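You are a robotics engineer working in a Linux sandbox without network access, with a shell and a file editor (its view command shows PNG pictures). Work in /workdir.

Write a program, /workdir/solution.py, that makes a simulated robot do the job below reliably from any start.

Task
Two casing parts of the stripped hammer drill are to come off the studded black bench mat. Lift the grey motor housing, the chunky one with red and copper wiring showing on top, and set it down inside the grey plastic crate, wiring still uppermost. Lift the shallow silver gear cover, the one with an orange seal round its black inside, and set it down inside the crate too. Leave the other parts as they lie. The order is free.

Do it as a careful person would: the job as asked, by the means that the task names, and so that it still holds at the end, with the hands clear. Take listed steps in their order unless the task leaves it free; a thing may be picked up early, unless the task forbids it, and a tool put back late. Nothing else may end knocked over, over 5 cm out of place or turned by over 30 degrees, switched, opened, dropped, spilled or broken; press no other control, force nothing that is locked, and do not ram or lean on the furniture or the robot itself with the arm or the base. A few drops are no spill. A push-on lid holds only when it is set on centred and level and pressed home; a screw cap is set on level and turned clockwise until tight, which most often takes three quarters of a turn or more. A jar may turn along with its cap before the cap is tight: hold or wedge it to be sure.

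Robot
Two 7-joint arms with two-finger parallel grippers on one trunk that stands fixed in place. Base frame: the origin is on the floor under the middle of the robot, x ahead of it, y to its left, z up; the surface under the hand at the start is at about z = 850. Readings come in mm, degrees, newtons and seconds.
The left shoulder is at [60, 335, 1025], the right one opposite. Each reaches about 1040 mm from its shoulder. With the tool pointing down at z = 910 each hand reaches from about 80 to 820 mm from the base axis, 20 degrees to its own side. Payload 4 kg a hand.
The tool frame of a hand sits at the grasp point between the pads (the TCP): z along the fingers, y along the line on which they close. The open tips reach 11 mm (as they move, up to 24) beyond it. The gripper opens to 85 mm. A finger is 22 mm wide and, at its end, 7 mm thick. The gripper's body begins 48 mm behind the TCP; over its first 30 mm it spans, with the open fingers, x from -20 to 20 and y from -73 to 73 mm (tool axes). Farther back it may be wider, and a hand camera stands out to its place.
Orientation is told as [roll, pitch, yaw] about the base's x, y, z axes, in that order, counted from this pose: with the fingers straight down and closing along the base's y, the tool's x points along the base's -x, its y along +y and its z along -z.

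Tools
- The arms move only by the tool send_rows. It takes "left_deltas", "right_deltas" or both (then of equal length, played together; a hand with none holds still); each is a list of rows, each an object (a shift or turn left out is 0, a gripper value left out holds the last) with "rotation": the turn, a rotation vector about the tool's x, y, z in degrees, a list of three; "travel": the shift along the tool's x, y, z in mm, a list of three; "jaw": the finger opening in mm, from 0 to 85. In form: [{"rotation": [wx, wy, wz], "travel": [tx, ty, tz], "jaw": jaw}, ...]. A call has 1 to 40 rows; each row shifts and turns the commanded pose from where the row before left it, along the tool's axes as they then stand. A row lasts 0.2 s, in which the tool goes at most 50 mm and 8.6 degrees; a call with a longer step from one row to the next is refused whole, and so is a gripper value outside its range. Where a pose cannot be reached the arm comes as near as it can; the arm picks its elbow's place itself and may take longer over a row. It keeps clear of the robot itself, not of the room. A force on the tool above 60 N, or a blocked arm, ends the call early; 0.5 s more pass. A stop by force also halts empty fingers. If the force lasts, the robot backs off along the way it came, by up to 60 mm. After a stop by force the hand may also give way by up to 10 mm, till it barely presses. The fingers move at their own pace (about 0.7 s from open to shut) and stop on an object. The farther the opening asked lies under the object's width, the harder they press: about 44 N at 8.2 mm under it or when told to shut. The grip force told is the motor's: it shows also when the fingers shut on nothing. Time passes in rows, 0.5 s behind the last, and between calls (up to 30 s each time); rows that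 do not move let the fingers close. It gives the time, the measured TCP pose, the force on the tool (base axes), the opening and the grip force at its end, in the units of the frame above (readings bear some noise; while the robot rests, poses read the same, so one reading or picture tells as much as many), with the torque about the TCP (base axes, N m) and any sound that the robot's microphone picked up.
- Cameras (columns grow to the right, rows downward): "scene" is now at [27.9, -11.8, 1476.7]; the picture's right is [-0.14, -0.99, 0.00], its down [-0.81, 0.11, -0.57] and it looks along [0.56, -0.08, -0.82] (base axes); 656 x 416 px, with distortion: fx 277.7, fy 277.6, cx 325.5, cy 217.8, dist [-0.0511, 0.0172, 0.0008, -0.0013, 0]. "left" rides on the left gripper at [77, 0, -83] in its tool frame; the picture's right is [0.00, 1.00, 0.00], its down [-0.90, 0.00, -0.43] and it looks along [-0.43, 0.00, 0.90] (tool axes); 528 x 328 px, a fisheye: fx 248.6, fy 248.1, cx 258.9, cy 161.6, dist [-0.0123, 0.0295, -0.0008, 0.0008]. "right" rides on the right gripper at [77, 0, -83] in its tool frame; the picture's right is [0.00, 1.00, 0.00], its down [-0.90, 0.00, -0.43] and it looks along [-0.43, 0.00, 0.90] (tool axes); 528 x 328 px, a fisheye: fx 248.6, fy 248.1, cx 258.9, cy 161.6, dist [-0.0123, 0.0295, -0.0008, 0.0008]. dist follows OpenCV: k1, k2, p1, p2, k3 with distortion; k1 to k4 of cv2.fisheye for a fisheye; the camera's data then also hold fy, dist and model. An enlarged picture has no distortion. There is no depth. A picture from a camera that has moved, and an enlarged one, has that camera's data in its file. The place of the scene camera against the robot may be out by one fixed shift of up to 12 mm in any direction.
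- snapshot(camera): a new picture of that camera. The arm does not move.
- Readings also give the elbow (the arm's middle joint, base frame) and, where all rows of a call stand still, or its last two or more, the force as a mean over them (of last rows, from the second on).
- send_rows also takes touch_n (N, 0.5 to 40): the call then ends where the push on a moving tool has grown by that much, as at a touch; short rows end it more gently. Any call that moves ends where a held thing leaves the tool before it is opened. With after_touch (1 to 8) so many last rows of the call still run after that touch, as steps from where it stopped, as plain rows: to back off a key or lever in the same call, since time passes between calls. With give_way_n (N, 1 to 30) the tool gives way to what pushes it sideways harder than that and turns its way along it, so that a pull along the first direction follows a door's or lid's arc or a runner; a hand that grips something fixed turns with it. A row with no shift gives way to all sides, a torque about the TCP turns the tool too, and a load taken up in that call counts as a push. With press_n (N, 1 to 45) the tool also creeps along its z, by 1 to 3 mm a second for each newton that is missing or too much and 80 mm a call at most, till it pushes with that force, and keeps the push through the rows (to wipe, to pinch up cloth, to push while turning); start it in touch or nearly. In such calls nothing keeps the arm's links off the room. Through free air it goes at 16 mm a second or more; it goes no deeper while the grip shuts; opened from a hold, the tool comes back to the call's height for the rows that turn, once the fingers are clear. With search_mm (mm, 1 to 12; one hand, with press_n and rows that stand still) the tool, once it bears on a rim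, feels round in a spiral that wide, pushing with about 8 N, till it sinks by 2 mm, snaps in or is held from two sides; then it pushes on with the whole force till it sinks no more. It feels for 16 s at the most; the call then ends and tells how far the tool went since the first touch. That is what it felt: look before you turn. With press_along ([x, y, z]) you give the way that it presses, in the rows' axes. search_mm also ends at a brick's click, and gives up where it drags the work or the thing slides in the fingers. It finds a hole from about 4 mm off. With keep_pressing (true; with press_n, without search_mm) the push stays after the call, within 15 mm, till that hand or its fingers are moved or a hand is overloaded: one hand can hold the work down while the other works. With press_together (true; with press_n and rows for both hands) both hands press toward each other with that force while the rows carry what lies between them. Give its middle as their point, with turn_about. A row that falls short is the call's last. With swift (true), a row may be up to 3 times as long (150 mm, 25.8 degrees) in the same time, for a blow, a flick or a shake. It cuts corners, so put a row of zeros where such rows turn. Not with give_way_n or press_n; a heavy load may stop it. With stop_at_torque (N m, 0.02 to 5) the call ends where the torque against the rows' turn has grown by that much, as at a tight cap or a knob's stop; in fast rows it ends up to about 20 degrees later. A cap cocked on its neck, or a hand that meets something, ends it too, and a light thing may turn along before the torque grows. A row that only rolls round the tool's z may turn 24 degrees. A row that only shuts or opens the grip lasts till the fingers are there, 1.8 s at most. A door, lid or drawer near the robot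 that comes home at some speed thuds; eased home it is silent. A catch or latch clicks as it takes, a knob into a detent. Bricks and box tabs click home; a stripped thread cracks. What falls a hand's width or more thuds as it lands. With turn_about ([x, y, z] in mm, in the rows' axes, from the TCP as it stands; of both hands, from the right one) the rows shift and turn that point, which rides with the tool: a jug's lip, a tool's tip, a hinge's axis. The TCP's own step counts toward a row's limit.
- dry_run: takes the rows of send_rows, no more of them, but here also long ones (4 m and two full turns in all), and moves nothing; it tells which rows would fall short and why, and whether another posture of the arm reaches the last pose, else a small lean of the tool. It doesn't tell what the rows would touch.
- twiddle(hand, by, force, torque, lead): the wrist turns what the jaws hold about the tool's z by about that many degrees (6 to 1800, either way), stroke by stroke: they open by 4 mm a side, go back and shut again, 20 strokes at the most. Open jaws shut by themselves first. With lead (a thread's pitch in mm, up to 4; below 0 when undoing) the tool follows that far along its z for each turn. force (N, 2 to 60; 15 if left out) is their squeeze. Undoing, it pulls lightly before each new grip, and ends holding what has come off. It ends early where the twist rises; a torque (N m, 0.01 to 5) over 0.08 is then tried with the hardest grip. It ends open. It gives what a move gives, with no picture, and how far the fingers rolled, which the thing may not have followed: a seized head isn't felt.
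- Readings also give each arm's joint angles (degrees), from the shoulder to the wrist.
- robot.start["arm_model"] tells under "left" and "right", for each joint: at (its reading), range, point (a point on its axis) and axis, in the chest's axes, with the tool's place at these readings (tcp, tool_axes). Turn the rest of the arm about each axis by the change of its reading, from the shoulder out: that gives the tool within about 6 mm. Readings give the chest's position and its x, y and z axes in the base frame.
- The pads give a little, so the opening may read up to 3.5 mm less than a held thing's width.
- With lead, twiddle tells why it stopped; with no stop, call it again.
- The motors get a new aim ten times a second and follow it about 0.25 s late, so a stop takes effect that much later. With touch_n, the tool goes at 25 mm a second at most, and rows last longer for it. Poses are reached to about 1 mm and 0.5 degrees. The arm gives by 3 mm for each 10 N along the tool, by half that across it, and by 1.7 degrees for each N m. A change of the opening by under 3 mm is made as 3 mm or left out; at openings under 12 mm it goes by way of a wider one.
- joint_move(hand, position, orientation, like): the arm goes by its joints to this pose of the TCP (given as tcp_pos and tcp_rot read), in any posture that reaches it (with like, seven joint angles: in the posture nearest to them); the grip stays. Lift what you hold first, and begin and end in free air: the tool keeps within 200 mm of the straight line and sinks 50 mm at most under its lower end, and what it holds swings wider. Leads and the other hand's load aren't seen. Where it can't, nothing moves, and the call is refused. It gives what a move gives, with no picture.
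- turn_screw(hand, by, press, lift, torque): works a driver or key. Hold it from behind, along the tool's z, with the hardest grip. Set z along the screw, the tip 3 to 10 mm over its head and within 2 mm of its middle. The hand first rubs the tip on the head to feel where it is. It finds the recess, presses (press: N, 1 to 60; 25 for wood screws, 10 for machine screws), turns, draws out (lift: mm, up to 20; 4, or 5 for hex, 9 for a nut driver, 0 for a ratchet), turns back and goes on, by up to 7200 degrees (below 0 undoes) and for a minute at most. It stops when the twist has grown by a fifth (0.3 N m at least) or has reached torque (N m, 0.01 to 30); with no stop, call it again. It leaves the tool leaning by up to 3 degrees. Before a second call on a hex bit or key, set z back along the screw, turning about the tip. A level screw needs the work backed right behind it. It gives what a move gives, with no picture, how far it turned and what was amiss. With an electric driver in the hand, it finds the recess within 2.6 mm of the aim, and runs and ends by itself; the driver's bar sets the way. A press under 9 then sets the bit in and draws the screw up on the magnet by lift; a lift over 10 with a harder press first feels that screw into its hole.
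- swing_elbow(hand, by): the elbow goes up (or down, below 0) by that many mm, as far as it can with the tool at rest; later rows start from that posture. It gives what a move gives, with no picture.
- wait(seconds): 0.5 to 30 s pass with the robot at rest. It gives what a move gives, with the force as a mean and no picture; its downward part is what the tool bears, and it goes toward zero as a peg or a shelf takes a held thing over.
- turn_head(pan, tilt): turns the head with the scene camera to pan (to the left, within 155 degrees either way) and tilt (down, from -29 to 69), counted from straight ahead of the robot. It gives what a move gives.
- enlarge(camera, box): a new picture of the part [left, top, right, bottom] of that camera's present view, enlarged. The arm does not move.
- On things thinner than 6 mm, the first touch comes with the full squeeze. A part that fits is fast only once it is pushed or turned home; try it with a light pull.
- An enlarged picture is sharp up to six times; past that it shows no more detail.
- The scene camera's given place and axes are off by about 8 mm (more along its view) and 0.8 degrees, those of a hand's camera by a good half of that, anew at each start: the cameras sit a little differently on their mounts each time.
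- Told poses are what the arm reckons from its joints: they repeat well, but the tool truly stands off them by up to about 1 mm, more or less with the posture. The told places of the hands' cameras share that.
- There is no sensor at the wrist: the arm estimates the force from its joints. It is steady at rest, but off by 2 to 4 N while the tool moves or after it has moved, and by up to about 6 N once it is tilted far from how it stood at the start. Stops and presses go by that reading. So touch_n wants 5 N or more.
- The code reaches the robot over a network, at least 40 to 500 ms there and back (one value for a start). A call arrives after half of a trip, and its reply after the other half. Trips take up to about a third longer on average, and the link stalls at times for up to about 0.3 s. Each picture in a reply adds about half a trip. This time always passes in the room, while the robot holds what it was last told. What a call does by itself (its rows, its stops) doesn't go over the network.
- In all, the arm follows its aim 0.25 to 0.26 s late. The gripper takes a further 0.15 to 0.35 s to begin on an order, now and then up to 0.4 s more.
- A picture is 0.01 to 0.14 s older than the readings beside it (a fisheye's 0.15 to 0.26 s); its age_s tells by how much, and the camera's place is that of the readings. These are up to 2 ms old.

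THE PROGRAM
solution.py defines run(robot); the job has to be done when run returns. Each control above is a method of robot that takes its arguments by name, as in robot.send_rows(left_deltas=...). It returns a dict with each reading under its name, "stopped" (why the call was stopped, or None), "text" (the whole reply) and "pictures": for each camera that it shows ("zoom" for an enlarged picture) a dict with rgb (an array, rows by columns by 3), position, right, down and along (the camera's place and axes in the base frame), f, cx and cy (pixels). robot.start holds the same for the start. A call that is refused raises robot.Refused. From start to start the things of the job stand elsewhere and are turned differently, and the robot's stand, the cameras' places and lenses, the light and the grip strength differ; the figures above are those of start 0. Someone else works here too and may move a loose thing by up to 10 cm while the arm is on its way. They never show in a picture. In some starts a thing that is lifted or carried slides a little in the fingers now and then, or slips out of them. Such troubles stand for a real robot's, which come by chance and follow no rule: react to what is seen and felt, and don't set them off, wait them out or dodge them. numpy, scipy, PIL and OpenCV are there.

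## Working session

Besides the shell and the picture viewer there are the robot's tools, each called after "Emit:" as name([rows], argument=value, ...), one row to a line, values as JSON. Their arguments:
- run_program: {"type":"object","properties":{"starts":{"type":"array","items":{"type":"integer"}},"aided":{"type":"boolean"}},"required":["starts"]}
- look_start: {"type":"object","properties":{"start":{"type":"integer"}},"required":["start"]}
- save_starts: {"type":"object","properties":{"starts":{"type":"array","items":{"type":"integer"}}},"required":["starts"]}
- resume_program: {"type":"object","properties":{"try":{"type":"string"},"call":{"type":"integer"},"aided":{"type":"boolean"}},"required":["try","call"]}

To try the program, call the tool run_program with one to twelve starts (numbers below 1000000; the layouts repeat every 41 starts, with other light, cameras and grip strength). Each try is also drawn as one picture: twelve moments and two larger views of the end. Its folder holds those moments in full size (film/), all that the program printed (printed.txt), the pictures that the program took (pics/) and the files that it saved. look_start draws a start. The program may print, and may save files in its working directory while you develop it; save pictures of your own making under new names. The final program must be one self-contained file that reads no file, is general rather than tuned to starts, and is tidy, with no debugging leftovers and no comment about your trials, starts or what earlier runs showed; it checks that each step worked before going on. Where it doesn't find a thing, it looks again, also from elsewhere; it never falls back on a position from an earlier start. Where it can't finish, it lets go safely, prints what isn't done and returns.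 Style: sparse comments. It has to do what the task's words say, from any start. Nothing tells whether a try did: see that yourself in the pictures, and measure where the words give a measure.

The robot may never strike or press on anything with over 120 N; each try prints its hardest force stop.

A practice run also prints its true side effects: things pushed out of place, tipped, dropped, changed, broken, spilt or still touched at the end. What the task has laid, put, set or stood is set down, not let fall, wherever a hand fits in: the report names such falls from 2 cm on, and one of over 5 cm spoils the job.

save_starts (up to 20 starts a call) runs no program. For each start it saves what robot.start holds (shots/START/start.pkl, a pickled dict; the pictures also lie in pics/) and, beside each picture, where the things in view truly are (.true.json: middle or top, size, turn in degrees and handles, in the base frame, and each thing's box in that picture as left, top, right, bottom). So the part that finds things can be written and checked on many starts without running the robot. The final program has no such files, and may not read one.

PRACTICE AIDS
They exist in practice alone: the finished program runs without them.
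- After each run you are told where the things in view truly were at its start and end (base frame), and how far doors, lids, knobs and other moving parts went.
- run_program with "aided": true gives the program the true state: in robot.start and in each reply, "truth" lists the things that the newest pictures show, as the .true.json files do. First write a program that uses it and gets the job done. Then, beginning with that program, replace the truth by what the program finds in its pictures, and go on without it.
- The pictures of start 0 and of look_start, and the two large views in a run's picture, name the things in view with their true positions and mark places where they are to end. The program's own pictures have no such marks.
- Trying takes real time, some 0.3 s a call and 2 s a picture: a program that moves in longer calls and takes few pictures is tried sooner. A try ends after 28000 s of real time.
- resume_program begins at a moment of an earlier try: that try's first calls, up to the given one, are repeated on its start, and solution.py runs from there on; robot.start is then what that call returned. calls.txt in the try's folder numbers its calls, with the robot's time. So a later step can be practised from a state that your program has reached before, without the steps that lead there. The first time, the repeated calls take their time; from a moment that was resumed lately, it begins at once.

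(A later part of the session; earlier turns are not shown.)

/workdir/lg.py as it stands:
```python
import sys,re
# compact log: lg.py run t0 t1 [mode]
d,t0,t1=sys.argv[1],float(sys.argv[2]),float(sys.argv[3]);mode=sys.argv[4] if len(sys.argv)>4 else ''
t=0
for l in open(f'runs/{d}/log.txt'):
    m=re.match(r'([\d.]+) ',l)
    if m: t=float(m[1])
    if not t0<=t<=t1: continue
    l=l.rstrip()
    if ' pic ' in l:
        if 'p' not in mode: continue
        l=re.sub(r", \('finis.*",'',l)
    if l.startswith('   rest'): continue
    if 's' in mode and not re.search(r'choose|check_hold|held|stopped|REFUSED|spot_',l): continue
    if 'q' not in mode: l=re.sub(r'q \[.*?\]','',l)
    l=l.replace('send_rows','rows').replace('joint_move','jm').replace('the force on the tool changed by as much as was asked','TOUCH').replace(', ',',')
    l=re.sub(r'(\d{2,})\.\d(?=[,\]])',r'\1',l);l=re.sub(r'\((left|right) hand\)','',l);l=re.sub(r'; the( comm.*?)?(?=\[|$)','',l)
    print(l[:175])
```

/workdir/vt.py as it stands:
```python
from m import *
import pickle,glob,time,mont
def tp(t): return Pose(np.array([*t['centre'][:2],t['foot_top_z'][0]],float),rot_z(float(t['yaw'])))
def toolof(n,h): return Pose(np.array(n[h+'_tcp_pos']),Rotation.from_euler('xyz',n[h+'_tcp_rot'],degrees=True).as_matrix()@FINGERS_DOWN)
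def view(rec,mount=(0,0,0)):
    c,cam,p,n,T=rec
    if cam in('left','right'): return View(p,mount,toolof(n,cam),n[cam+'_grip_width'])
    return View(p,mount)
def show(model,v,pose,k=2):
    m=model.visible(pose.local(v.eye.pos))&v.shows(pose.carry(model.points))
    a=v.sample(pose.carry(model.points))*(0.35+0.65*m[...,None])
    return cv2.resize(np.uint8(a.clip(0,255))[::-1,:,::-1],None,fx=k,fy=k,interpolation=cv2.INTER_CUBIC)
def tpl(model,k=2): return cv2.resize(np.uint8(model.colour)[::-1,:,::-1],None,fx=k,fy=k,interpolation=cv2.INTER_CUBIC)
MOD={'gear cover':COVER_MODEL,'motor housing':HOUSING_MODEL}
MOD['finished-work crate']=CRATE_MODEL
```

```bash
cd /workdir; python lg.py 033_start13 0 900 | cut -c1-190 | sed -n 1,260p
```

```text
1.2 rows left [365,502,1199] [0.0,0.0,-0.1] F [-0.6,-2.8,-2.0] w 85.3 0.1 
9.4 jm left [285,753,1214] [0.2,14,-117] F [1.5,-1.9,-1.9] w 85.3 0.1 
10.9 rows right [449,-305,1200] [0.1,-0.1,-0.1] F [-0.9,-0.5,-0.7] w 85.3 0.2 
19.4 jm right [285,-753,1214] [0.1,14,118] F [0.9,-0.5,0.0] w 85.3 0.0 
   saw finis [0.8,0.29,0.52,0.57,0.79,0.6] ([367,-301,859],88.2) ('err',[1.3,-11,9.7],0.2)
29.8 jm left [495,212,1225] [0.0,14,164] F [-0.6,-2.4,-1.3] w 85.3 0.0 
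31.3 jm left [452,140,1224] [-0.1,15,164] F [0.3,-1.4,-1.1] w 85.3 0.2 
32.2 rows left [453,140,1224] [0.0,14,164] F [0.0,-1.4,-0.7] w 85.3 0.1 
33.6 rows left [480,190,1225] [0.1,14,165] F [-1.2,-0.5,-1.5] w 85.3 0.0 
34.8 rows left [494,213,1224] [-0.1,15,165] F [0.0,-1.8,-0.9] w 85.3 0.1 
39.4 jm left [256,47,1225] [0.0,22,140] F [1.2,-1.4,-1.3] w 85.3 0.1 
40.3 rows left [257,47,1225] [0.1,21,139] F [1.4,-1.5,-0.8] w 85.3 0.1 
41.9 rows left [305,86,1224] [0.1,22,140] F [-1.4,-2.0,-2.0] w 85.3 0.0 
43.1 rows left [327,104,1225] [0.0,22,140] F [-1.2,-2.5,-1.9] w 85.3 0.1 
49.0 jm left [617,97,1119] [-0.1,50,165] F [-1.0,-4.9,-0.9] w 85.3 0.1 
49.8 rows left [616,96,1119] [-0.2,50,165] F [-1.0,-5.0,-1.3] w 85.3 0.0 
51.2 rows left [645,144,1120] [0.6,49,165] F [-1.2,-4.0,-2.5] w 85.3 0.0 
52.6 rows left [659,169,1120] [-0.3,50,164] F [-1.0,-4.7,-2.1] w 85.3 0.0 
   saw motor [0.52,0.28,0.3,0.32,0.24,0.09] ([871,134,847],-90.0) ('err',[-0.5,-2.0,-3.0],0.0)
65.2 jm left [494,213,1225] [0.1,14,164] F [0.4,-2.3,-0.8] w 85.3 0.0 
69.4 jm left [284,754,1214] [0.3,15,-117] F [0.4,-2.4,-0.4] w 85.3 0.1 
73.7 jm right [494,-213,1224] [0.3,14,-165] F [-0.5,-0.6,-0.5] w 85.3 0.0 
75.2 jm right [452,-140,1225] [0.2,15,-164] F [1.2,-1.7,-0.2] w 85.3 0.0 
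76.1 rows right [452,-141,1224] [-0.4,15,-165] F [0.4,-0.5,1.4] w 85.3 0.0 
77.5 rows right [480,-189,1224] [0.0,14,-164] F [-0.7,-0.1,-1.3] w 85.3 0.0 
78.7 rows right [494,-213,1225] [0.1,14,-165] F [-0.7,-0.4,0.7] w 85.3 0.0 
83.0 jm right [257,-47,1225] [0.1,22,-140] F [-0.3,-0.2,0.7] w 85.3 0.0 
83.9 rows right [257,-48,1225] [-0.3,21,-140] F [0.1,0.0,-0.6] w 85.3 0.0 
85.6 rows right [304,-85,1224] [0.1,21,-139] F [-0.8,-0.1,-0.3] w 85.3 0.0 
87.0 rows right [328,-104,1225] [0.1,22,-139] F [-1.0,0.0,0.0] w 85.3 0.1 
92.8 jm right [616,-97,1119] [0.1,49,-165] F [-0.5,-0.7,0.9] w 85.3 0.2 
93.7 rows right [617,-96,1120] [0.1,49,-164] F [0.1,0.0,0.3] w 85.3 0.0 
95.8 rows right [644,-145,1120] [-0.3,50,-165] F [0.4,-1.7,-0.1] w 85.3 0.1 
97.2 rows right [659,-169,1119] [0.3,50,-165] F [0.1,-0.2,-0.4] w 85.3 0.1 
   saw gear  [0.64,0.31,0.64,0.24,0.3,0.31] ([913,-174,851],85.4) ('err',[-7.1,-0.6,1.6],-0.6)
109.5 jm right [387,-300,1219] [-0.1,20,-174] F [-0.2,-0.5,-0.5] w 85.3 0.0 
   saw finis [0.88,0.79,0.77,0.71,0.71,0.67] ([364,-289,847],88.0) ('err',[-1.9,0.5,-2.5],0.0)
   survey None
   choose_pick ('right',236,'skew',35,'tilt',34,'sw',0.0,-11.1)
116.8 jm right [844,-200,990] [-0.1,34,176] F [-0.3,0.0,1.0] w 85.3 0.1 
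118.5 rows right [844,-200,991] [-0.1,34,176] F [-0.4,-0.3,1.0] w 27.2 0.1 
120.8 rows right [844,-200,990] [25,23,-133] F [0.1,-0.5,-0.8] w 27.2 0.2 
   saw gear  [0.72] ([918,-177,848],85.4) ('err',[-2.4,-3.0,-1.7],-0.6)
125.5 rows right [844,-200,990] [-25,23,126] F [-0.6,0.5,0.2] w 27.2 0.0 
   saw gear  [0.68] ([917,-174,849],85.9) ('err',[-3.5,-0.1,-0.7],-0.1)
128.8 rows right [844,-200,991] [-0.1,34,176] F [0.2,-0.6,-0.1] w 27.2 0.2 
   saw gear  [0.72] ([917,-175,848],85.8) ('err',[-3.3,-1.3,-1.5],-0.2)
   calibrate {'right': [-0.3,-1.5,-1.3]}
   saw gear  [0.73] ([919,-175,850],85.6) ('err',[-1.9,-1.2,0.5],-0.4)
132.7 rows right [896,-204,920] [-0.1,34,176] F [-0.5,-0.4,0.4] w 27.2 0.2 
   saw gear  [0.74] ([919,-175,850],86.1) ('err',[-1.6,-1.8,0.6],0.1)
134.4 rows right [897,-204,914] [0.4,34,177] F [-0.6,-0.3,1.1] w 27.2 0.0 
138.2 rows right [897,-204,892] [0.1,34,177] F [-0.6,-1.2,1.9] w 27.2 0.0  stopped in row 15 : TOUCH
139.1 rows right [897,-204,894] [0.1,34,177] F [0.4,-0.2,0.6] w 27.2 0.0 
140.6 rows right [898,-205,897] [-0.2,34,176] F [2.1,-0.1,1.9] w 6.8 20.6 
141.9 rows right [897,-205,893] [-0.2,33,176] F [-0.6,-0.8,0.0] w 17.3 0.1 
143.6 rows right [897,-205,975] [-0.3,33,176] F [-0.6,-0.4,-0.9] w 17.3 0.0 
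   saw gear  [0.75] ([909,-176,850],105.8) ('err',[-0.8,-1.4,-0.0],-0.2)
   choose_pick ('right',236,'skew',0,'tilt',42,'sw',0.0,-8.0)
147.7 jm right [841,-188,983] [0.2,42,161] F [-0.4,-0.2,-0.6] w 17.3 0.0 
148.8 rows right [841,-188,983] [0.1,42,161] F [-0.1,-0.2,-0.2] w 22.4 0.0 
   saw gear  [0.71] ([908,-176,850],105.3) ('err',[-1.5,-1.2,0.5],-0.7)
151.9 rows right [894,-205,919] [0.1,42,161] F [0.1,-0.7,0.2] w 22.4 0.0 
   saw gear  [0.77] ([909,-177,850],106.0) ('err',[-1.0,-2.0,0.2],-0.0)
153.9 rows right [895,-206,914] [0.1,42,161] F [0.6,-0.9,-0.1] w 22.4 0.0 
157.7 rows right [895,-206,892] [-0.7,42,161] F [0.1,-0.3,2.1] w 22.4 0.1  stopped in row 16 : TOUCH
158.6 rows right [895,-206,892] [-0.1,42,162] F [1.2,0.0,4.8] w 22.4 0.5 
159.9 rows right [895,-204,892] [0.0,41,162] F [-0.1,1.8,2.9] w 6.1 20.2 
   saw gear  [0.72] ([908,-178,849],105.9) ('err',[-1.2,-2.0,-0.1],-0.1)
   spot_in_crate ([391,-380,862],8.0,'m',31,'risk',320.7)
   next_spot ([391,-380,862],8.0,'m',31,'risk',320.7)
163.7 rows right [895,-206,923] [0.9,41,162] F [-0.5,0.1,-3.1] w 5.1 19.5 
164.6 rows right [894,-205,946] [-0.6,41,161] F [-0.7,0.6,-4.2] w 5.1 19.6 
   held 0.71 [908,-182,904] tilt 10.4
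   check_hold -0.4
168.3 rows right [790,-297,980] [0.2,41,148] F [0.8,0.1,-2.8] w 5.1 19.3 
   held 0.71 [807,-279,935] tilt 10.6
   check_hold 2.5
173.7 rows right [563,-325,1098] [0.0,41,147] F [-0.6,-0.5,-3.7] w 5.1 19.2 
   held 0.73 [579,-310,1048] tilt 15.0
   check_hold 7.7
   crate_has_moved False
   spot_on_mat ([670,-340,850],45,'m',42,'risk',11.6)
   nearest_spot ([670,-340,850],45,'m',42,'risk',11.6)
178.1 rows right [563,-326,1104] [0.1,41,147] F [0.5,0.2,-4.3] w 5.1 19.2 
   held 0.73 [580,-311,1054] tilt 14.9
   check_hold 7.1
181.8 rows right [640,-340,1030] [-0.4,41,101] F [-1.7,0.9,-3.4] w 5.1 19.5 
   held 0.72 [662,-342,983] tilt 16.6
   check_hold 5.3
184.8 rows right [640,-340,948] [-0.1,41,101] F [-0.5,1.3,-2.6] w 5.1 19.7 
188.5 rows right [640,-341,896] [-0.2,41,100] F [0.0,-1.3,1.2] w 5.1 19.7  stopped in row 15 : TOUCH
189.8 rows right [640,-341,896] [0.4,41,101] F [-0.5,0.1,0.4] w 22.1 0.1 
191.5 rows right [640,-341,975] [0.4,41,101] F [-1.5,0.5,-2.4] w 22.1 0.1 
   saw gear  [0.8] ([669,-340,850],44.6) ('err',[-2.1,-0.5,0.7],0.6)
   spot_in_crate ([361,-379,862],-2.0,'m',30,'risk',287.5)
   next_spot ([361,-379,862],-2.0,'m',30,'risk',287.5)
   spot_in_crate ([391,-380,862],8.0,'m',30,'risk',298.8)
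   next_spot ([391,-380,862],8.0,'m',30,'risk',298.8)
   choose_pick ('right',56,'skew',0,'tilt',10,'sw',0.0,22.0)
200.3 jm right [639,-351,1067] [-0.1,30,160] F [0.0,-0.4,0.2] w 22.1 0.1 
205.5 jm right [640,-360,1074] [-0.2,20,-139] F [-0.2,-1.0,-1.0] w 22.1 0.1 
209.1 jm right [642,-368,1003] [0.3,10,-79] F [-1.2,-0.4,1.3] w 22.1 0.0 
210.0 rows right [642,-368,1003] [0.3,10,-79] F [-1.1,-0.4,1.2] w 22.1 0.0 
   saw gear  [0.73] ([671,-340,849],43.9) ('err',[-0.6,-0.8,-0.2],-0.1)
213.2 rows right [640,-354,920] [-0.2,10,-80] F [-0.7,-1.1,1.1] w 22.1 0.0 
   saw gear  [0.72] ([671,-340,849],43.8) ('err',[-0.3,-0.2,-0.2],-0.2)
214.9 rows right [641,-353,914] [-0.2,10,-80] F [-0.1,-0.8,-0.9] w 22.1 0.1 
218.5 rows right [641,-353,892] [0.0,9.9,-80] F [0.0,-0.1,1.3] w 22.1 0.0  stopped in row 14 : TOUCH
219.4 rows right [641,-353,892] [0.2,9.9,-80] F [-0.8,0.0,5.5] w 22.1 0.1 
220.7 rows right [642,-353,892] [0.4,9.8,-80] F [0.1,-0.2,4.3] w 5.4 20.2 
   saw gear  [0.73] ([672,-340,849],42.2) ('err',[-0.6,0.8,-1.0],-0.8)
   spot_in_crate ([391,-380,862],8.0,'m',29,'risk',299.9)
   next_spot ([391,-380,862],8.0,'m',29,'risk',299.9)
224.5 rows right [641,-353,924] [-0.2,9.9,-80] F [-0.6,-0.6,-4.1] w 5.1 19.5 
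225.8 rows right [642,-353,1008] [0.7,9.8,-80] F [-0.8,0.8,-1.0] w 0.0 17.2  stopped in row 4 : the held thing left the tool
227.1 rows right [642,-354,1008] [0.6,9.8,-80] F [-1.2,0.2,-0.4] w 22.1 0.0 
228.3 rows right [642,-354,1048] [0.6,9.8,-80] F [-0.6,-0.7,-1.4] w 22.1 0.0 
   saw gear  [0.07,0.75,0.31,0.33,0.75,0.31,0.21,0.11] ([640,-358,850],41.3) ('err',[-1.5,0.0,0.8],-0.7)
   spot_in_crate ([381,-380,862],8.0,'m',32,'risk',277.0)
   next_spot ([381,-380,862],8.0,'m',32,'risk',277.0)
   spot_in_crate ([391,-380,862],8.0,'m',30,'risk',289.7)
   next_spot ([391,-380,862],8.0,'m',30,'risk',289.7)
   choose_pick ('right',56,'skew',0,'tilt',10,'sw',0.0,22.0)
242.9 jm right [611,-384,1004] [0.0,9.9,-82] F [-1.0,-0.7,0.3] w 22.1 0.1 
243.8 rows right [611,-384,1004] [0.0,9.9,-82] F [-0.2,-0.4,0.2] w 22.1 0.1 
   saw gear  [0.74] ([640,-358,849],41.3) ('err',[-1.2,-0.2,-0.4],-0.7)
246.9 rows right [609,-370,919] [-0.2,10,-83] F [-0.8,-0.9,0.5] w 22.1 0.0 
   saw gear  [0.73] ([641,-357,849],41.1) ('err',[-0.8,0.2,-0.4],-0.9)
248.7 rows right [610,-370,914] [-0.1,10,-83] F [-1.0,-0.2,-0.6] w 22.1 0.1 
252.4 rows right [610,-369,892] [0.0,9.9,-82] F [-0.7,-1.3,1.3] w 22.1 0.0  stopped in row 15 : TOUCH
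253.3 rows right [610,-369,892] [0.5,10,-82] F [-2.5,0.6,5.0] w 22.1 0.1 
254.6 rows right [610,-370,892] [0.9,10,-82] F [1.0,-1.1,4.4] w 5.4 19.4 
   saw gear  [0.73] ([641,-358,849],39.8) ('err',[-0.5,0.9,-0.9],-0.2)
   spot_in_crate ([391,-380,862],8.0,'m',29,'risk',290.5)
   next_spot ([391,-380,862],8.0,'m',29,'risk',290.5)
258.4 rows right [609,-370,925] [0.2,10,-83] F [-0.7,-0.4,-3.1] w 5.1 19.9 
259.3 rows right [611,-369,933] [0.6,10,-82] F [-0.8,-1.8,-4.6] w 5.1 19.4 
   held 0.73 [638,-358,885] tilt 10.4
   check_hold 5.4
263.9 rows right [614,-339,969] [1.3,10,-137] F [-1.8,-1.7,-1.2] w 0.0 16.7  stopped in row 12 : the held thing left the tool
265.2 rows right [614,-339,968] [1.3,10,-137] F [-2.1,-1.6,-1.2] w 22.1 0.1 
266.5 rows right [615,-340,1009] [1.3,10,-137] F [-0.6,0.8,-0.5] w 22.1 0.0 
   saw gear  [0.71] ([634,-352,850],-2.0) ('err',[-0.4,0.8,0.2],-0.0)
   spot_in_crate ([381,-380,862],8.0,'m',32,'risk',1257.0)
   next_spot ([381,-380,862],8.0,'m',32,'risk',1257.0)
   spot_in_crate ([391,-380,862],8.0,'m',30,'risk',286.5)
   next_spot ([391,-380,862],8.0,'m',30,'risk',286.5)
   choose_pick ('right',56,'skew',0,'tilt',10,'sw',0.0,22.0)
272.1 jm right [595,-351,1004] [0.1,10,-126] F [-0.7,-1.4,-0.3] w 22.1 0.0 
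273.0 rows right [595,-351,1003] [0.1,10,-126] F [-0.5,-1.4,-0.4] w 22.1 0.0 
   saw gear  [0.73] ([634,-352,849],-2.0) ('err',[-0.4,0.5,-0.4],-0.0)
276.1 rows right [603,-340,920] [0.0,10,-126] F [-1.8,0.5,-0.3] w 22.1 0.0 
   saw gear  [0.72] ([635,-352,849],-2.1) ('err',[0.4,0.4,-0.4],-0.1)
277.8 rows right [604,-340,914] [0.1,10,-126] F [-1.1,0.3,-0.3] w 22.1 0.0 
281.3 rows right [604,-340,892] [-0.3,9.9,-126] F [-1.8,0.2,1.4] w 22.1 0.0  stopped in row 14 : TOUCH
282.3 rows right [604,-340,892] [0.4,9.6,-125] F [-2.6,-1.6,5.8] w 22.1 0.3 
283.6 rows right [604,-340,893] [0.4,9.9,-125] F [0.3,-2.4,4.3] w 5.4 19.6 
   saw gear  [0.74] ([635,-352,849],-3.0) ('err',[0.4,0.3,-0.8],0.0)
   spot_in_crate ([391,-380,862],8.0,'m',30,'risk',285.3)
   next_spot ([391,-380,862],8.0,'m',30,'risk',285.3)
287.3 rows right [604,-339,923] [-0.3,9.7,-125] F [-0.9,0.3,-4.7] w 5.1 20.0 
288.2 rows right [604,-340,935] [1.0,9.8,-125] F [-0.9,-0.9,-4.0] w 5.1 19.6 
   held 0.76 [632,-349,887] tilt 10.4
   check_hold 5.6
294.0 rows right [597,-322,1106] [0.3,10,145] F [-0.9,-0.2,-4.4] w 5.4 19.6 
   held 0.68 [588,-350,1057] tilt 11.5
   check_hold 5.4
   crate_has_moved False
298.2 rows right [475,-322,1111] [0.3,9.7,144] F [-0.3,-0.2,-1.0] w 0.0 16.5  stopped in row 5 : the held thing left the tool
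299.5 rows right [476,-322,1111] [0.5,9.5,144] F [-0.7,0.6,-0.4] w 22.1 0.0 
   saw gear  [0.16,0.24,0.19,0.19,0.21,0.25,0.23,0.19] None None
312.7 jm right [483,-353,1232] [0.1,20,176] F [0.4,-0.2,-0.5] w 22.1 0.0 
   saw gear  [0.28,0.32,0.33,0.2,0.23,0.31] None None
322.6 jm right [384,-286,1220] [0.3,20,-172] F [0.0,-0.7,0.5] w 22.1 0.0 
   saw gear  [0.37,0.28,0.41,0.3,0.22,0.21] None None
334.7 jm right [659,-169,1119] [-0.1,49,-165] F [-0.4,-1.4,-1.3] w 22.1 0.0 
   saw gear  [0.24,0.19,0.24,0.3,0.19,0.2] None None
344.8 jm right [551,14,1120] [0.3,45,-144] F [-0.1,-1.3,0.1] w 22.1 0.0 
   saw gear  [0.28,0.21,0.34,0.28,0.16,0.28] None None
356.0 jm right [327,-104,1225] [0.0,22,-139] F [0.0,-0.3,0.0] w 22.1 0.0 
   saw gear  [0.28,0.25,0.23,0.28,0.28,0.23] None None
369.1 jm right [620,-329,1144] [0.2,44,-179] F [-0.1,-0.2,0.4] w 22.1 0.1 
   saw gear  [0.18,0.23,0.25,0.22,0.15,0.3] None None
380.6 jm right [494,-213,1224] [-0.1,14,-165] F [-1.6,-0.7,-0.5] w 22.1 0.2 
384.8 jm right [285,-754,1214] [0.0,15,118] F [0.2,0.0,-0.9] w 22.1 0.1 
389.0 jm left [494,212,1224] [-0.1,14,164] F [0.4,-1.9,-0.5] w 85.3 0.0 
393.4 jm left [659,169,1119] [0.1,50,165] F [-0.5,-5.2,-1.1] w 85.3 0.0 
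   saw gear  [0.28,0.34,0.26,0.25,0.28,0.21] None None
404.7 jm left [551,-14,1120] [-0.4,44,144] F [-1.2,-3.8,-3.3] w 85.3 0.0 
   saw gear  [0.26,0.37,0.34,0.2,0.29,0.27] None None
416.9 jm left [328,105,1225] [-0.2,21,139] F [0.0,-2.6,-0.2] w 85.3 0.1 
   saw gear  [0.25,0.26,0.26,0.29,0.24,0.27] None None
427.6 jm left [619,329,1144] [-0.2,44,179] F [-1.6,-4.0,-2.6] w 85.3 0.0 
   saw gear  [0.33,0.24,0.19,0.28,0.28,0.2] None None
   choose_pick ('left',np.float64(75.6),'skew',0,'tilt',54,'sw',60,-31.4)
437.9 jm left [651,307,1291] [-0.3,46,177] F [-0.7,-3.9,-2.1] w 85.3 0.1 
439.3 jm left [692,276,1264] [-0.2,48,174] F [-0.4,-5.2,-1.0] w 85.3 0.1 
440.6 jm left [732,240,1239] [-0.1,50,171] F [-0.9,-4.4,-2.2] w 85.3 0.1 
441.8 jm left [770,201,1213] [-0.1,52,168] F [-1.3,-5.3,-0.6] w 85.3 0.1 
447.9 jm left [805,158,1018] [0.2,54,165] F [-2.1,-4.2,-2.0] w 85.3 0.0 
449.4 rows left [805,158,1018] [0.1,54,165] F [-2.0,-4.1,-2.2] w 60.5 0.0 
451.8 rows left [805,158,1018] [44,34,-134] F [-1.4,-5.6,-2.3] w 60.5 0.2 
   saw motor [0.57] ([870,133,846],-89.9) ('err',[-1.8,-2.6,-3.1],0.1)
456.5 rows left [805,157,1019] [-44,35,105] F [-1.0,-3.7,-2.4] w 60.5 0.0 
   saw motor [0.51,0.51,0.23,0.2,0.16,0.16,0.1,0.51] ([871,133,848],-89.7) ('err',[-0.9,-2.1,-1.1],0.3)
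465.6 rows left [805,158,1018] [0.1,53,165] F [-1.1,-4.9,-1.1] w 60.5 0.0 
   saw motor [0.57] ([871,134,847],-90.2) ('err',[-0.8,-1.7,-2.2],-0.2)
   calibrate {'right': [-0.3,-1.5,-1.3],'left': [1.5,0.9,-3.0]}
   saw motor [0.58] ([868,133,850],-90.1) ('err',[-3.3,-2.9,0.1],-0.1)
469.5 rows left [868,140,967] [0.1,53,165] F [-1.1,-5.9,-1.1] w 60.5 0.1 
   saw motor [0.58] ([868,133,851],-90.3) ('err',[-3.9,-2.8,1.6],-0.3)
471.2 rows left [869,141,963] [-0.2,54,165] F [-0.6,-5.7,-2.1] w 60.5 0.0 
475.0 rows left [868,139,940] [-0.8,54,164] F [-1.1,-4.9,-0.4] w 60.5 0.0  stopped in row 16 : TOUCH
475.9 rows left [868,139,940] [0.2,53,165] F [0.9,-5.5,1.5] w 60.5 0.1 
478.1 rows left [868,142,941] [0.0,54,165] F [-2.6,-2.4,3.9] w 52.4 20.6 
   saw motor [0.58] ([868,133,850],-90.2) ('err',[-3.3,-2.1,0.7],-0.2)
   spot_in_crate ([335,-278,862],148,'m',16,'risk',497.4)
   spot_on_mat ([390,60,850],-165,'m',32,'risk',181.1)
   next_spot ([390,60,850],-165,'m',32,'risk',511.1)
482.3 rows left [867,140,969] [-0.1,53,165] F [-0.8,-4.6,-14] w 52.0 19.6 
483.9 rows left [867,142,1032] [0.3,54,165] F [-0.8,-3.9,-1.0] w 24.1 2.6  stopped in row 3 : the held thing left the tool
485.6 rows left [867,142,1032] [0.3,54,165] F [-0.9,-3.6,-1.3] w 59.8 0.1 
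   saw motor [0.05,0.57,0.15,0.22,0.17,0.19,0.21,0.05] ([893,137,850],-88.1) ('err',[-3.3,-2.2,0.6],-0.1)
495.0 rows left [867,142,1032] [0.3,54,165] F [-0.9,-3.9,-1.3] w 70.0 0.0 
   saw motor [0.58] ([893,137,850],-88.1) ('err',[-3.3,-2.4,0.2],-0.1)
497.3 rows left [867,142,1032] [0.3,54,165] F [-0.9,-3.8,-1.2] w 79.9 0.0 
   saw motor [0.59] ([893,137,850],-88.1) ('err',[-3.3,-2.3,0.3],-0.1)
499.5 rows left [867,142,1032] [0.3,54,165] F [-0.7,-3.8,-1.1] w 84.7 0.0 
   saw motor [0.59] ([893,137,850],-88.1) ('err',[-3.3,-2.5,0.1],-0.1)
501.3 rows left [867,142,1032] [0.3,54,165] F [-0.8,-3.9,-1.0] w 84.7 0.0 
   saw motor [0.59] ([893,137,850],-88.1) ('err',[-3.3,-2.4,0.1],-0.1)
503.1 rows left [867,142,1032] [0.3,54,165] F [-0.8,-3.9,-1.1] w 84.7 0.0 
   saw motor [0.59] ([893,137,850],-88.1) ('err',[-3.3,-2.3,0.3],-0.1)
504.9 rows left [867,142,1032] [0.3,54,165] F [-0.7,-3.9,-1.1] w 84.7 0.0 
   saw motor [0.59] ([893,137,850],-88.1) ('err',[-3.3,-2.4,0.2],-0.1)
506.6 rows left [867,142,1032] [0.3,54,165] F [-0.7,-3.9,-1.3] w 84.7 0.0 
   saw motor [0.59] ([893,137,850],-88.1) ('err',[-3.3,-2.4,0.2],-0.1)
508.6 rows left [867,142,1032] [0.3,54,165] F [-0.8,-3.7,-1.1] w 84.7 0.0 
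   saw motor [0.59] ([893,137,850],-88.1) ('err',[-3.3,-2.4,0.1],-0.1)
510.4 rows left [867,142,1032] [0.3,54,165] F [-1.0,-3.9,-1.1] w 84.7 0.1 
   saw motor [0.59] ([893,137,850],-88.1) ('err',[-3.3,-2.4,0.3],-0.1)
512.2 rows left [867,142,1032] [0.3,54,165] F [-0.8,-3.8,-1.1] w 84.7 0.0 
   saw motor [0.59] ([893,137,850],-88.1) ('err',[-3.3,-2.4,0.2],-0.1)
514.1 rows left [867,142,1032] [0.3,54,165] F [-1.0,-3.9,-1.0] w 84.7 0.0 
   saw motor [0.59] ([893,137,850],-88.1) ('err',[-3.3,-2.4,0.1],-0.1)
516.1 rows left [867,142,1032] [0.3,54,165] F [-0.9,-3.8,-1.2] w 84.7 0.2 
   saw motor [0.59] ([893,137,850],-88.1) ('err',[-3.3,-2.4,0.3],-0.1)
517.9 rows left [867,142,1032] [0.3,54,165] F [-0.8,-4.0,-1.3] w 84.7 0.0 
523.6 jm left [494,213,1225] [0.1,15,165] F [-0.1,-2.8,-0.5] w 84.7 0.0 
528.0 jm left [285,754,1214] [0.2,15,-117] F [-0.3,-2.7,-1.9] w 84.7 0.1 
532.2 jm right [494,-213,1225] [0.3,15,-165] F [-1.1,-0.6,0.4] w 22.1 0.0 
534.1 jm right [383,-286,1219] [-0.1,19,-172] F [0.0,-0.1,0.4] w 22.1 0.1 
   saw gear  [0.17,0.21,0.23,0.21,0.2,0.21,0.22] None None
   saw motor [0.0,0.13,0.15,0.13,0.13,0.15,0.17,0.0] None None
   choose_pick ('left',56,'skew',35,'tilt',42,'sw',60,-41.6)
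553.0 jm right [494,-214,1225] [0.2,14,-164] F [-1.1,-0.6,-0.1] w 22.1 0.1 
558.0 jm right [285,-753,1215] [0.1,15,118] F [0.4,0.6,-0.6] w 22.1 0.1 
562.2 jm left [494,213,1224] [-0.1,14,164] F [0.9,-1.9,-1.9] w 84.7 0.1 
565.4 jm left [527,-38,1109] [-0.1,28,171] F [-1.4,-4.1,-2.7] w 84.7 0.0 
```

View /workdir/runs/033_start13/film.png

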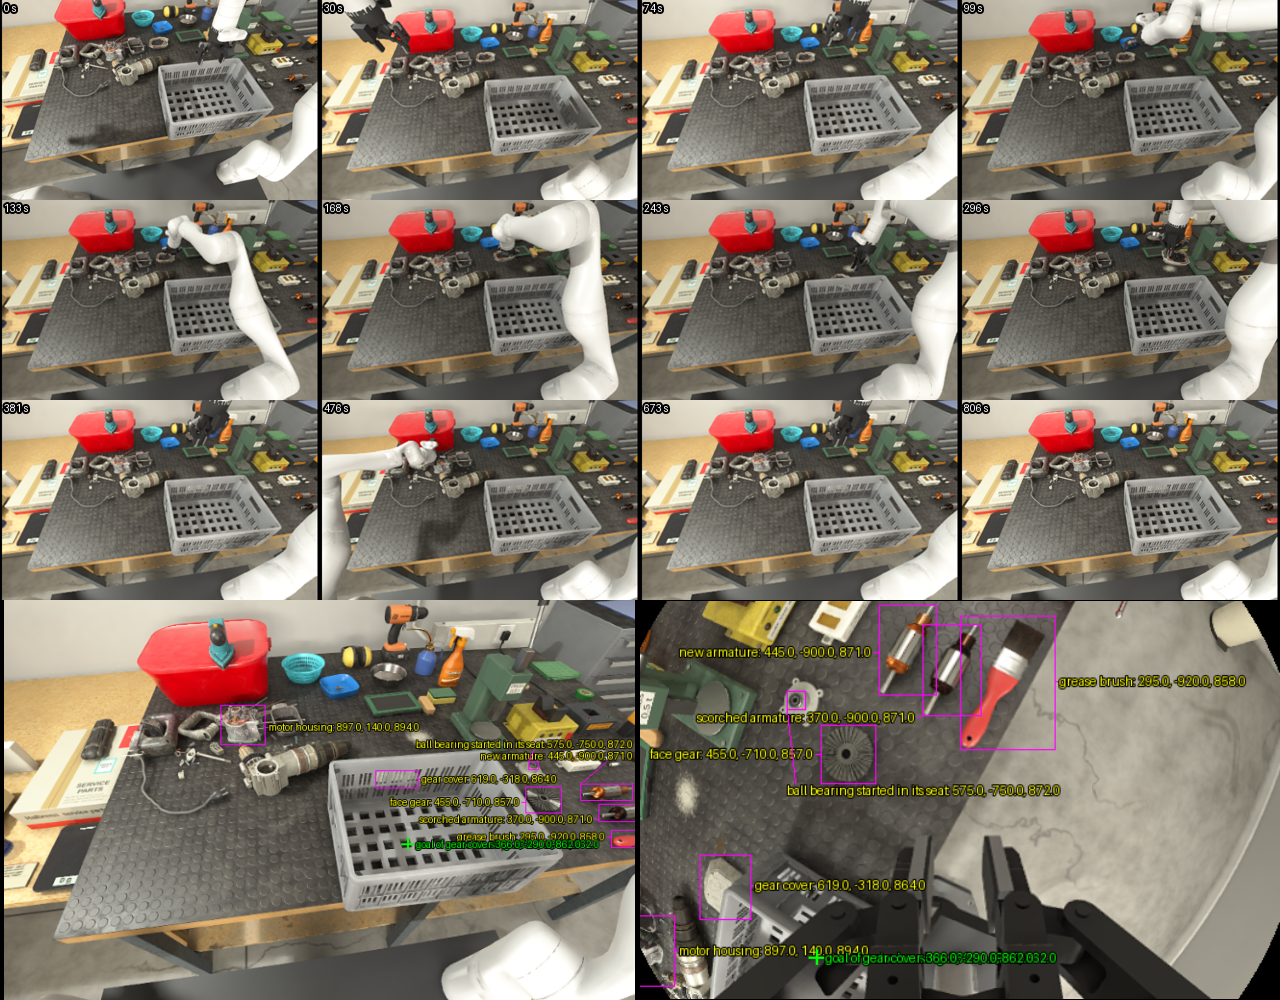

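```bash
cd /workdir && ls runs | tr '\n' ' '; echo; ls runs/033_start13 runs/033_start8; tail -5 runs/033_start13/printed.txt; grep -n "left the tool" runs/033_start13/calls.txt | head; cat hl.py; python hl.py 033_start13 033_start8
```

```text
004_start3 005_start3 006_start3 007_start11 007_start24 008_start13 009_start13 010_start13 011_start13 012_start0 012_start11 012_start14 012_start2 012_start7 013_start13 013_start14 013_start2 013_start7 014_start0 014_start13 014_start2 014_start7 015_start13 015_start14 015_start2 015_start7 016_start13 017_start13 018_start7 019_start2 020_start13 020_start2 020_start42 020_start44 020_start45 020_start47 020_start49 020_start7 021_start14 021_start2 021_start3 021_start5 022_start0 022_start13 022_start24 022_start45 022_start47 022_start8 023_start0 023_start13 023_start45 023_start47 024_start13 024_start2 024_start24 024_start45 024_start47 024_start8 025_start0 025_start3 026_start0 026_start13 026_start2 026_start24 026_start8 027_start13 028_start13 029_start13 030_start13 031_start13 031_start2 031_start3 032_start0 032_start13 032_start19 032_start8 033_start13 033_start8 
runs/033_start13:
bench.npy
calls.txt
film
film.png
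log.txt
pics
pics.pkl
printed.txt
solution.py

runs/033_start8:
bench.npy
calls.txt
film
film.png
log.txt
pics
pics.pkl
printed.txt
solution.py
motor housing: the motor housing is out of reach
motor housing: the motor housing is out of reach
motor housing: the motor housing is out of reach
Not done: the gear cover was not seen standing in the crate.
Not done: the motor housing was not seen standing in the crate.
# hold history: truth of the held part in the tool frame at each check
from vt import *
import sys,re
for d in sys.argv[1:]:
    P=pickle.load(open(f'runs/{d}/pics.pkl','rb'));L=open(f'runs/{d}/log.txt').read().split('\n');print('==',d)
    line='';last=None;h=None;mv=''
    for k,l in enumerate(L):
        m=re.match(r'([\d.]+) (send_rows|joint_move) (\w+) (\[.*?\]) .* w ([\d.]+) ([\d.]+)',l)
        if m:
            h=m[3];pos=np.array(eval(m[4]));w,f=float(m[5]),float(m[6])
            if last is not None: mv+=f" {m[2][0]}{np.linalg.norm(pos-last):.0f}"
            last=pos
            if 'left the tool' in l: line+=mv+f' LOST z{pos[2]:.0f}';mv=''
            if not(f>8 and w>2):
                if line.count('|')>1 or 'LOST' in line: print(line+mv)
                line='';mv=''
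        m=re.match(r'([\d.]+) pic (\d+) (left|right)',l)
        if m and f>8 and w>2:
            r=P[int(m[2])];n='gear cover' if w<20 else 'motor housing';t=r[4][n];T=toolof(r[3],h)
            if not line: line=f'{m[1]} {n[:5]} {h[0]} N{f:.0f} tilt{180-T.tilt:.0f}';mv='';z0=T.pos[2]-t['centre'][2]
            est=re.match(r'   check_hold (.*)',L[k+2])
            line+=mv+f" |{T.pos[2]-t['centre'][2]-z0:.0f},{t['tilt']}d,w{w}"+(f"({est[1]})" if est else '');mv=''
== 033_start13
159.9 gear  r N20 tilt42 |0,0d,w6.1 s32 s23 |2,8d,w5.1(-0.4) s143 |5,9d,w5.1(2.5) s257 |11,13d,w5.1(7.7) s6 |11,13d,w5.1(7.1) s107 |11,14d,w5.1(5.3) s83 s52 s0
220.7 gear  r N20 tilt10 |0,0d,w5.4 s32 s84 LOST z1008
254.6 gear  r N19 tilt10 |0,0d,w5.4 s33 s8 |5,10d,w5.1(5.4) s46 LOST z969
283.6 gear  r N20 tilt10 |0,0d,w5.4 s31 s11 |5,9d,w5.1(5.6) s172 |5,11d,w5.4(5.4) s122 LOST z1111
478.1 motor l N21 tilt54 |0,0d,w52.4 s28 s63 LOST z1033
== 033_start8
244.3 gear  r N24 tilt32 |0,0d,w6.1 s33 s7 |4,8d,w5.1(3.4) s121 |5,8d,w5.1(4.1) s311 |6,8d,w5.1(3.9) s214 |7,8d,w5.1(-0.3) s155 s42 s1
314.1 motor l N25 tilt54 |0,0d,w52.4 s30 s56 |2,19d,w52.1(1.4) s339 |1,18d,w52.1(1.1) s212 |1,17d,w52.1(1.5) s242 |1,16d,w52.1(1.8) s14 s35 |1,12d,w52.1(2.2) s0
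369.0 motor l N24 tilt10 |0,0d,w53.2 s32 s116 |1,12d,w52.8(1.2) s244 |1,12d,w52.8(1.5) s156 s44 s1
```

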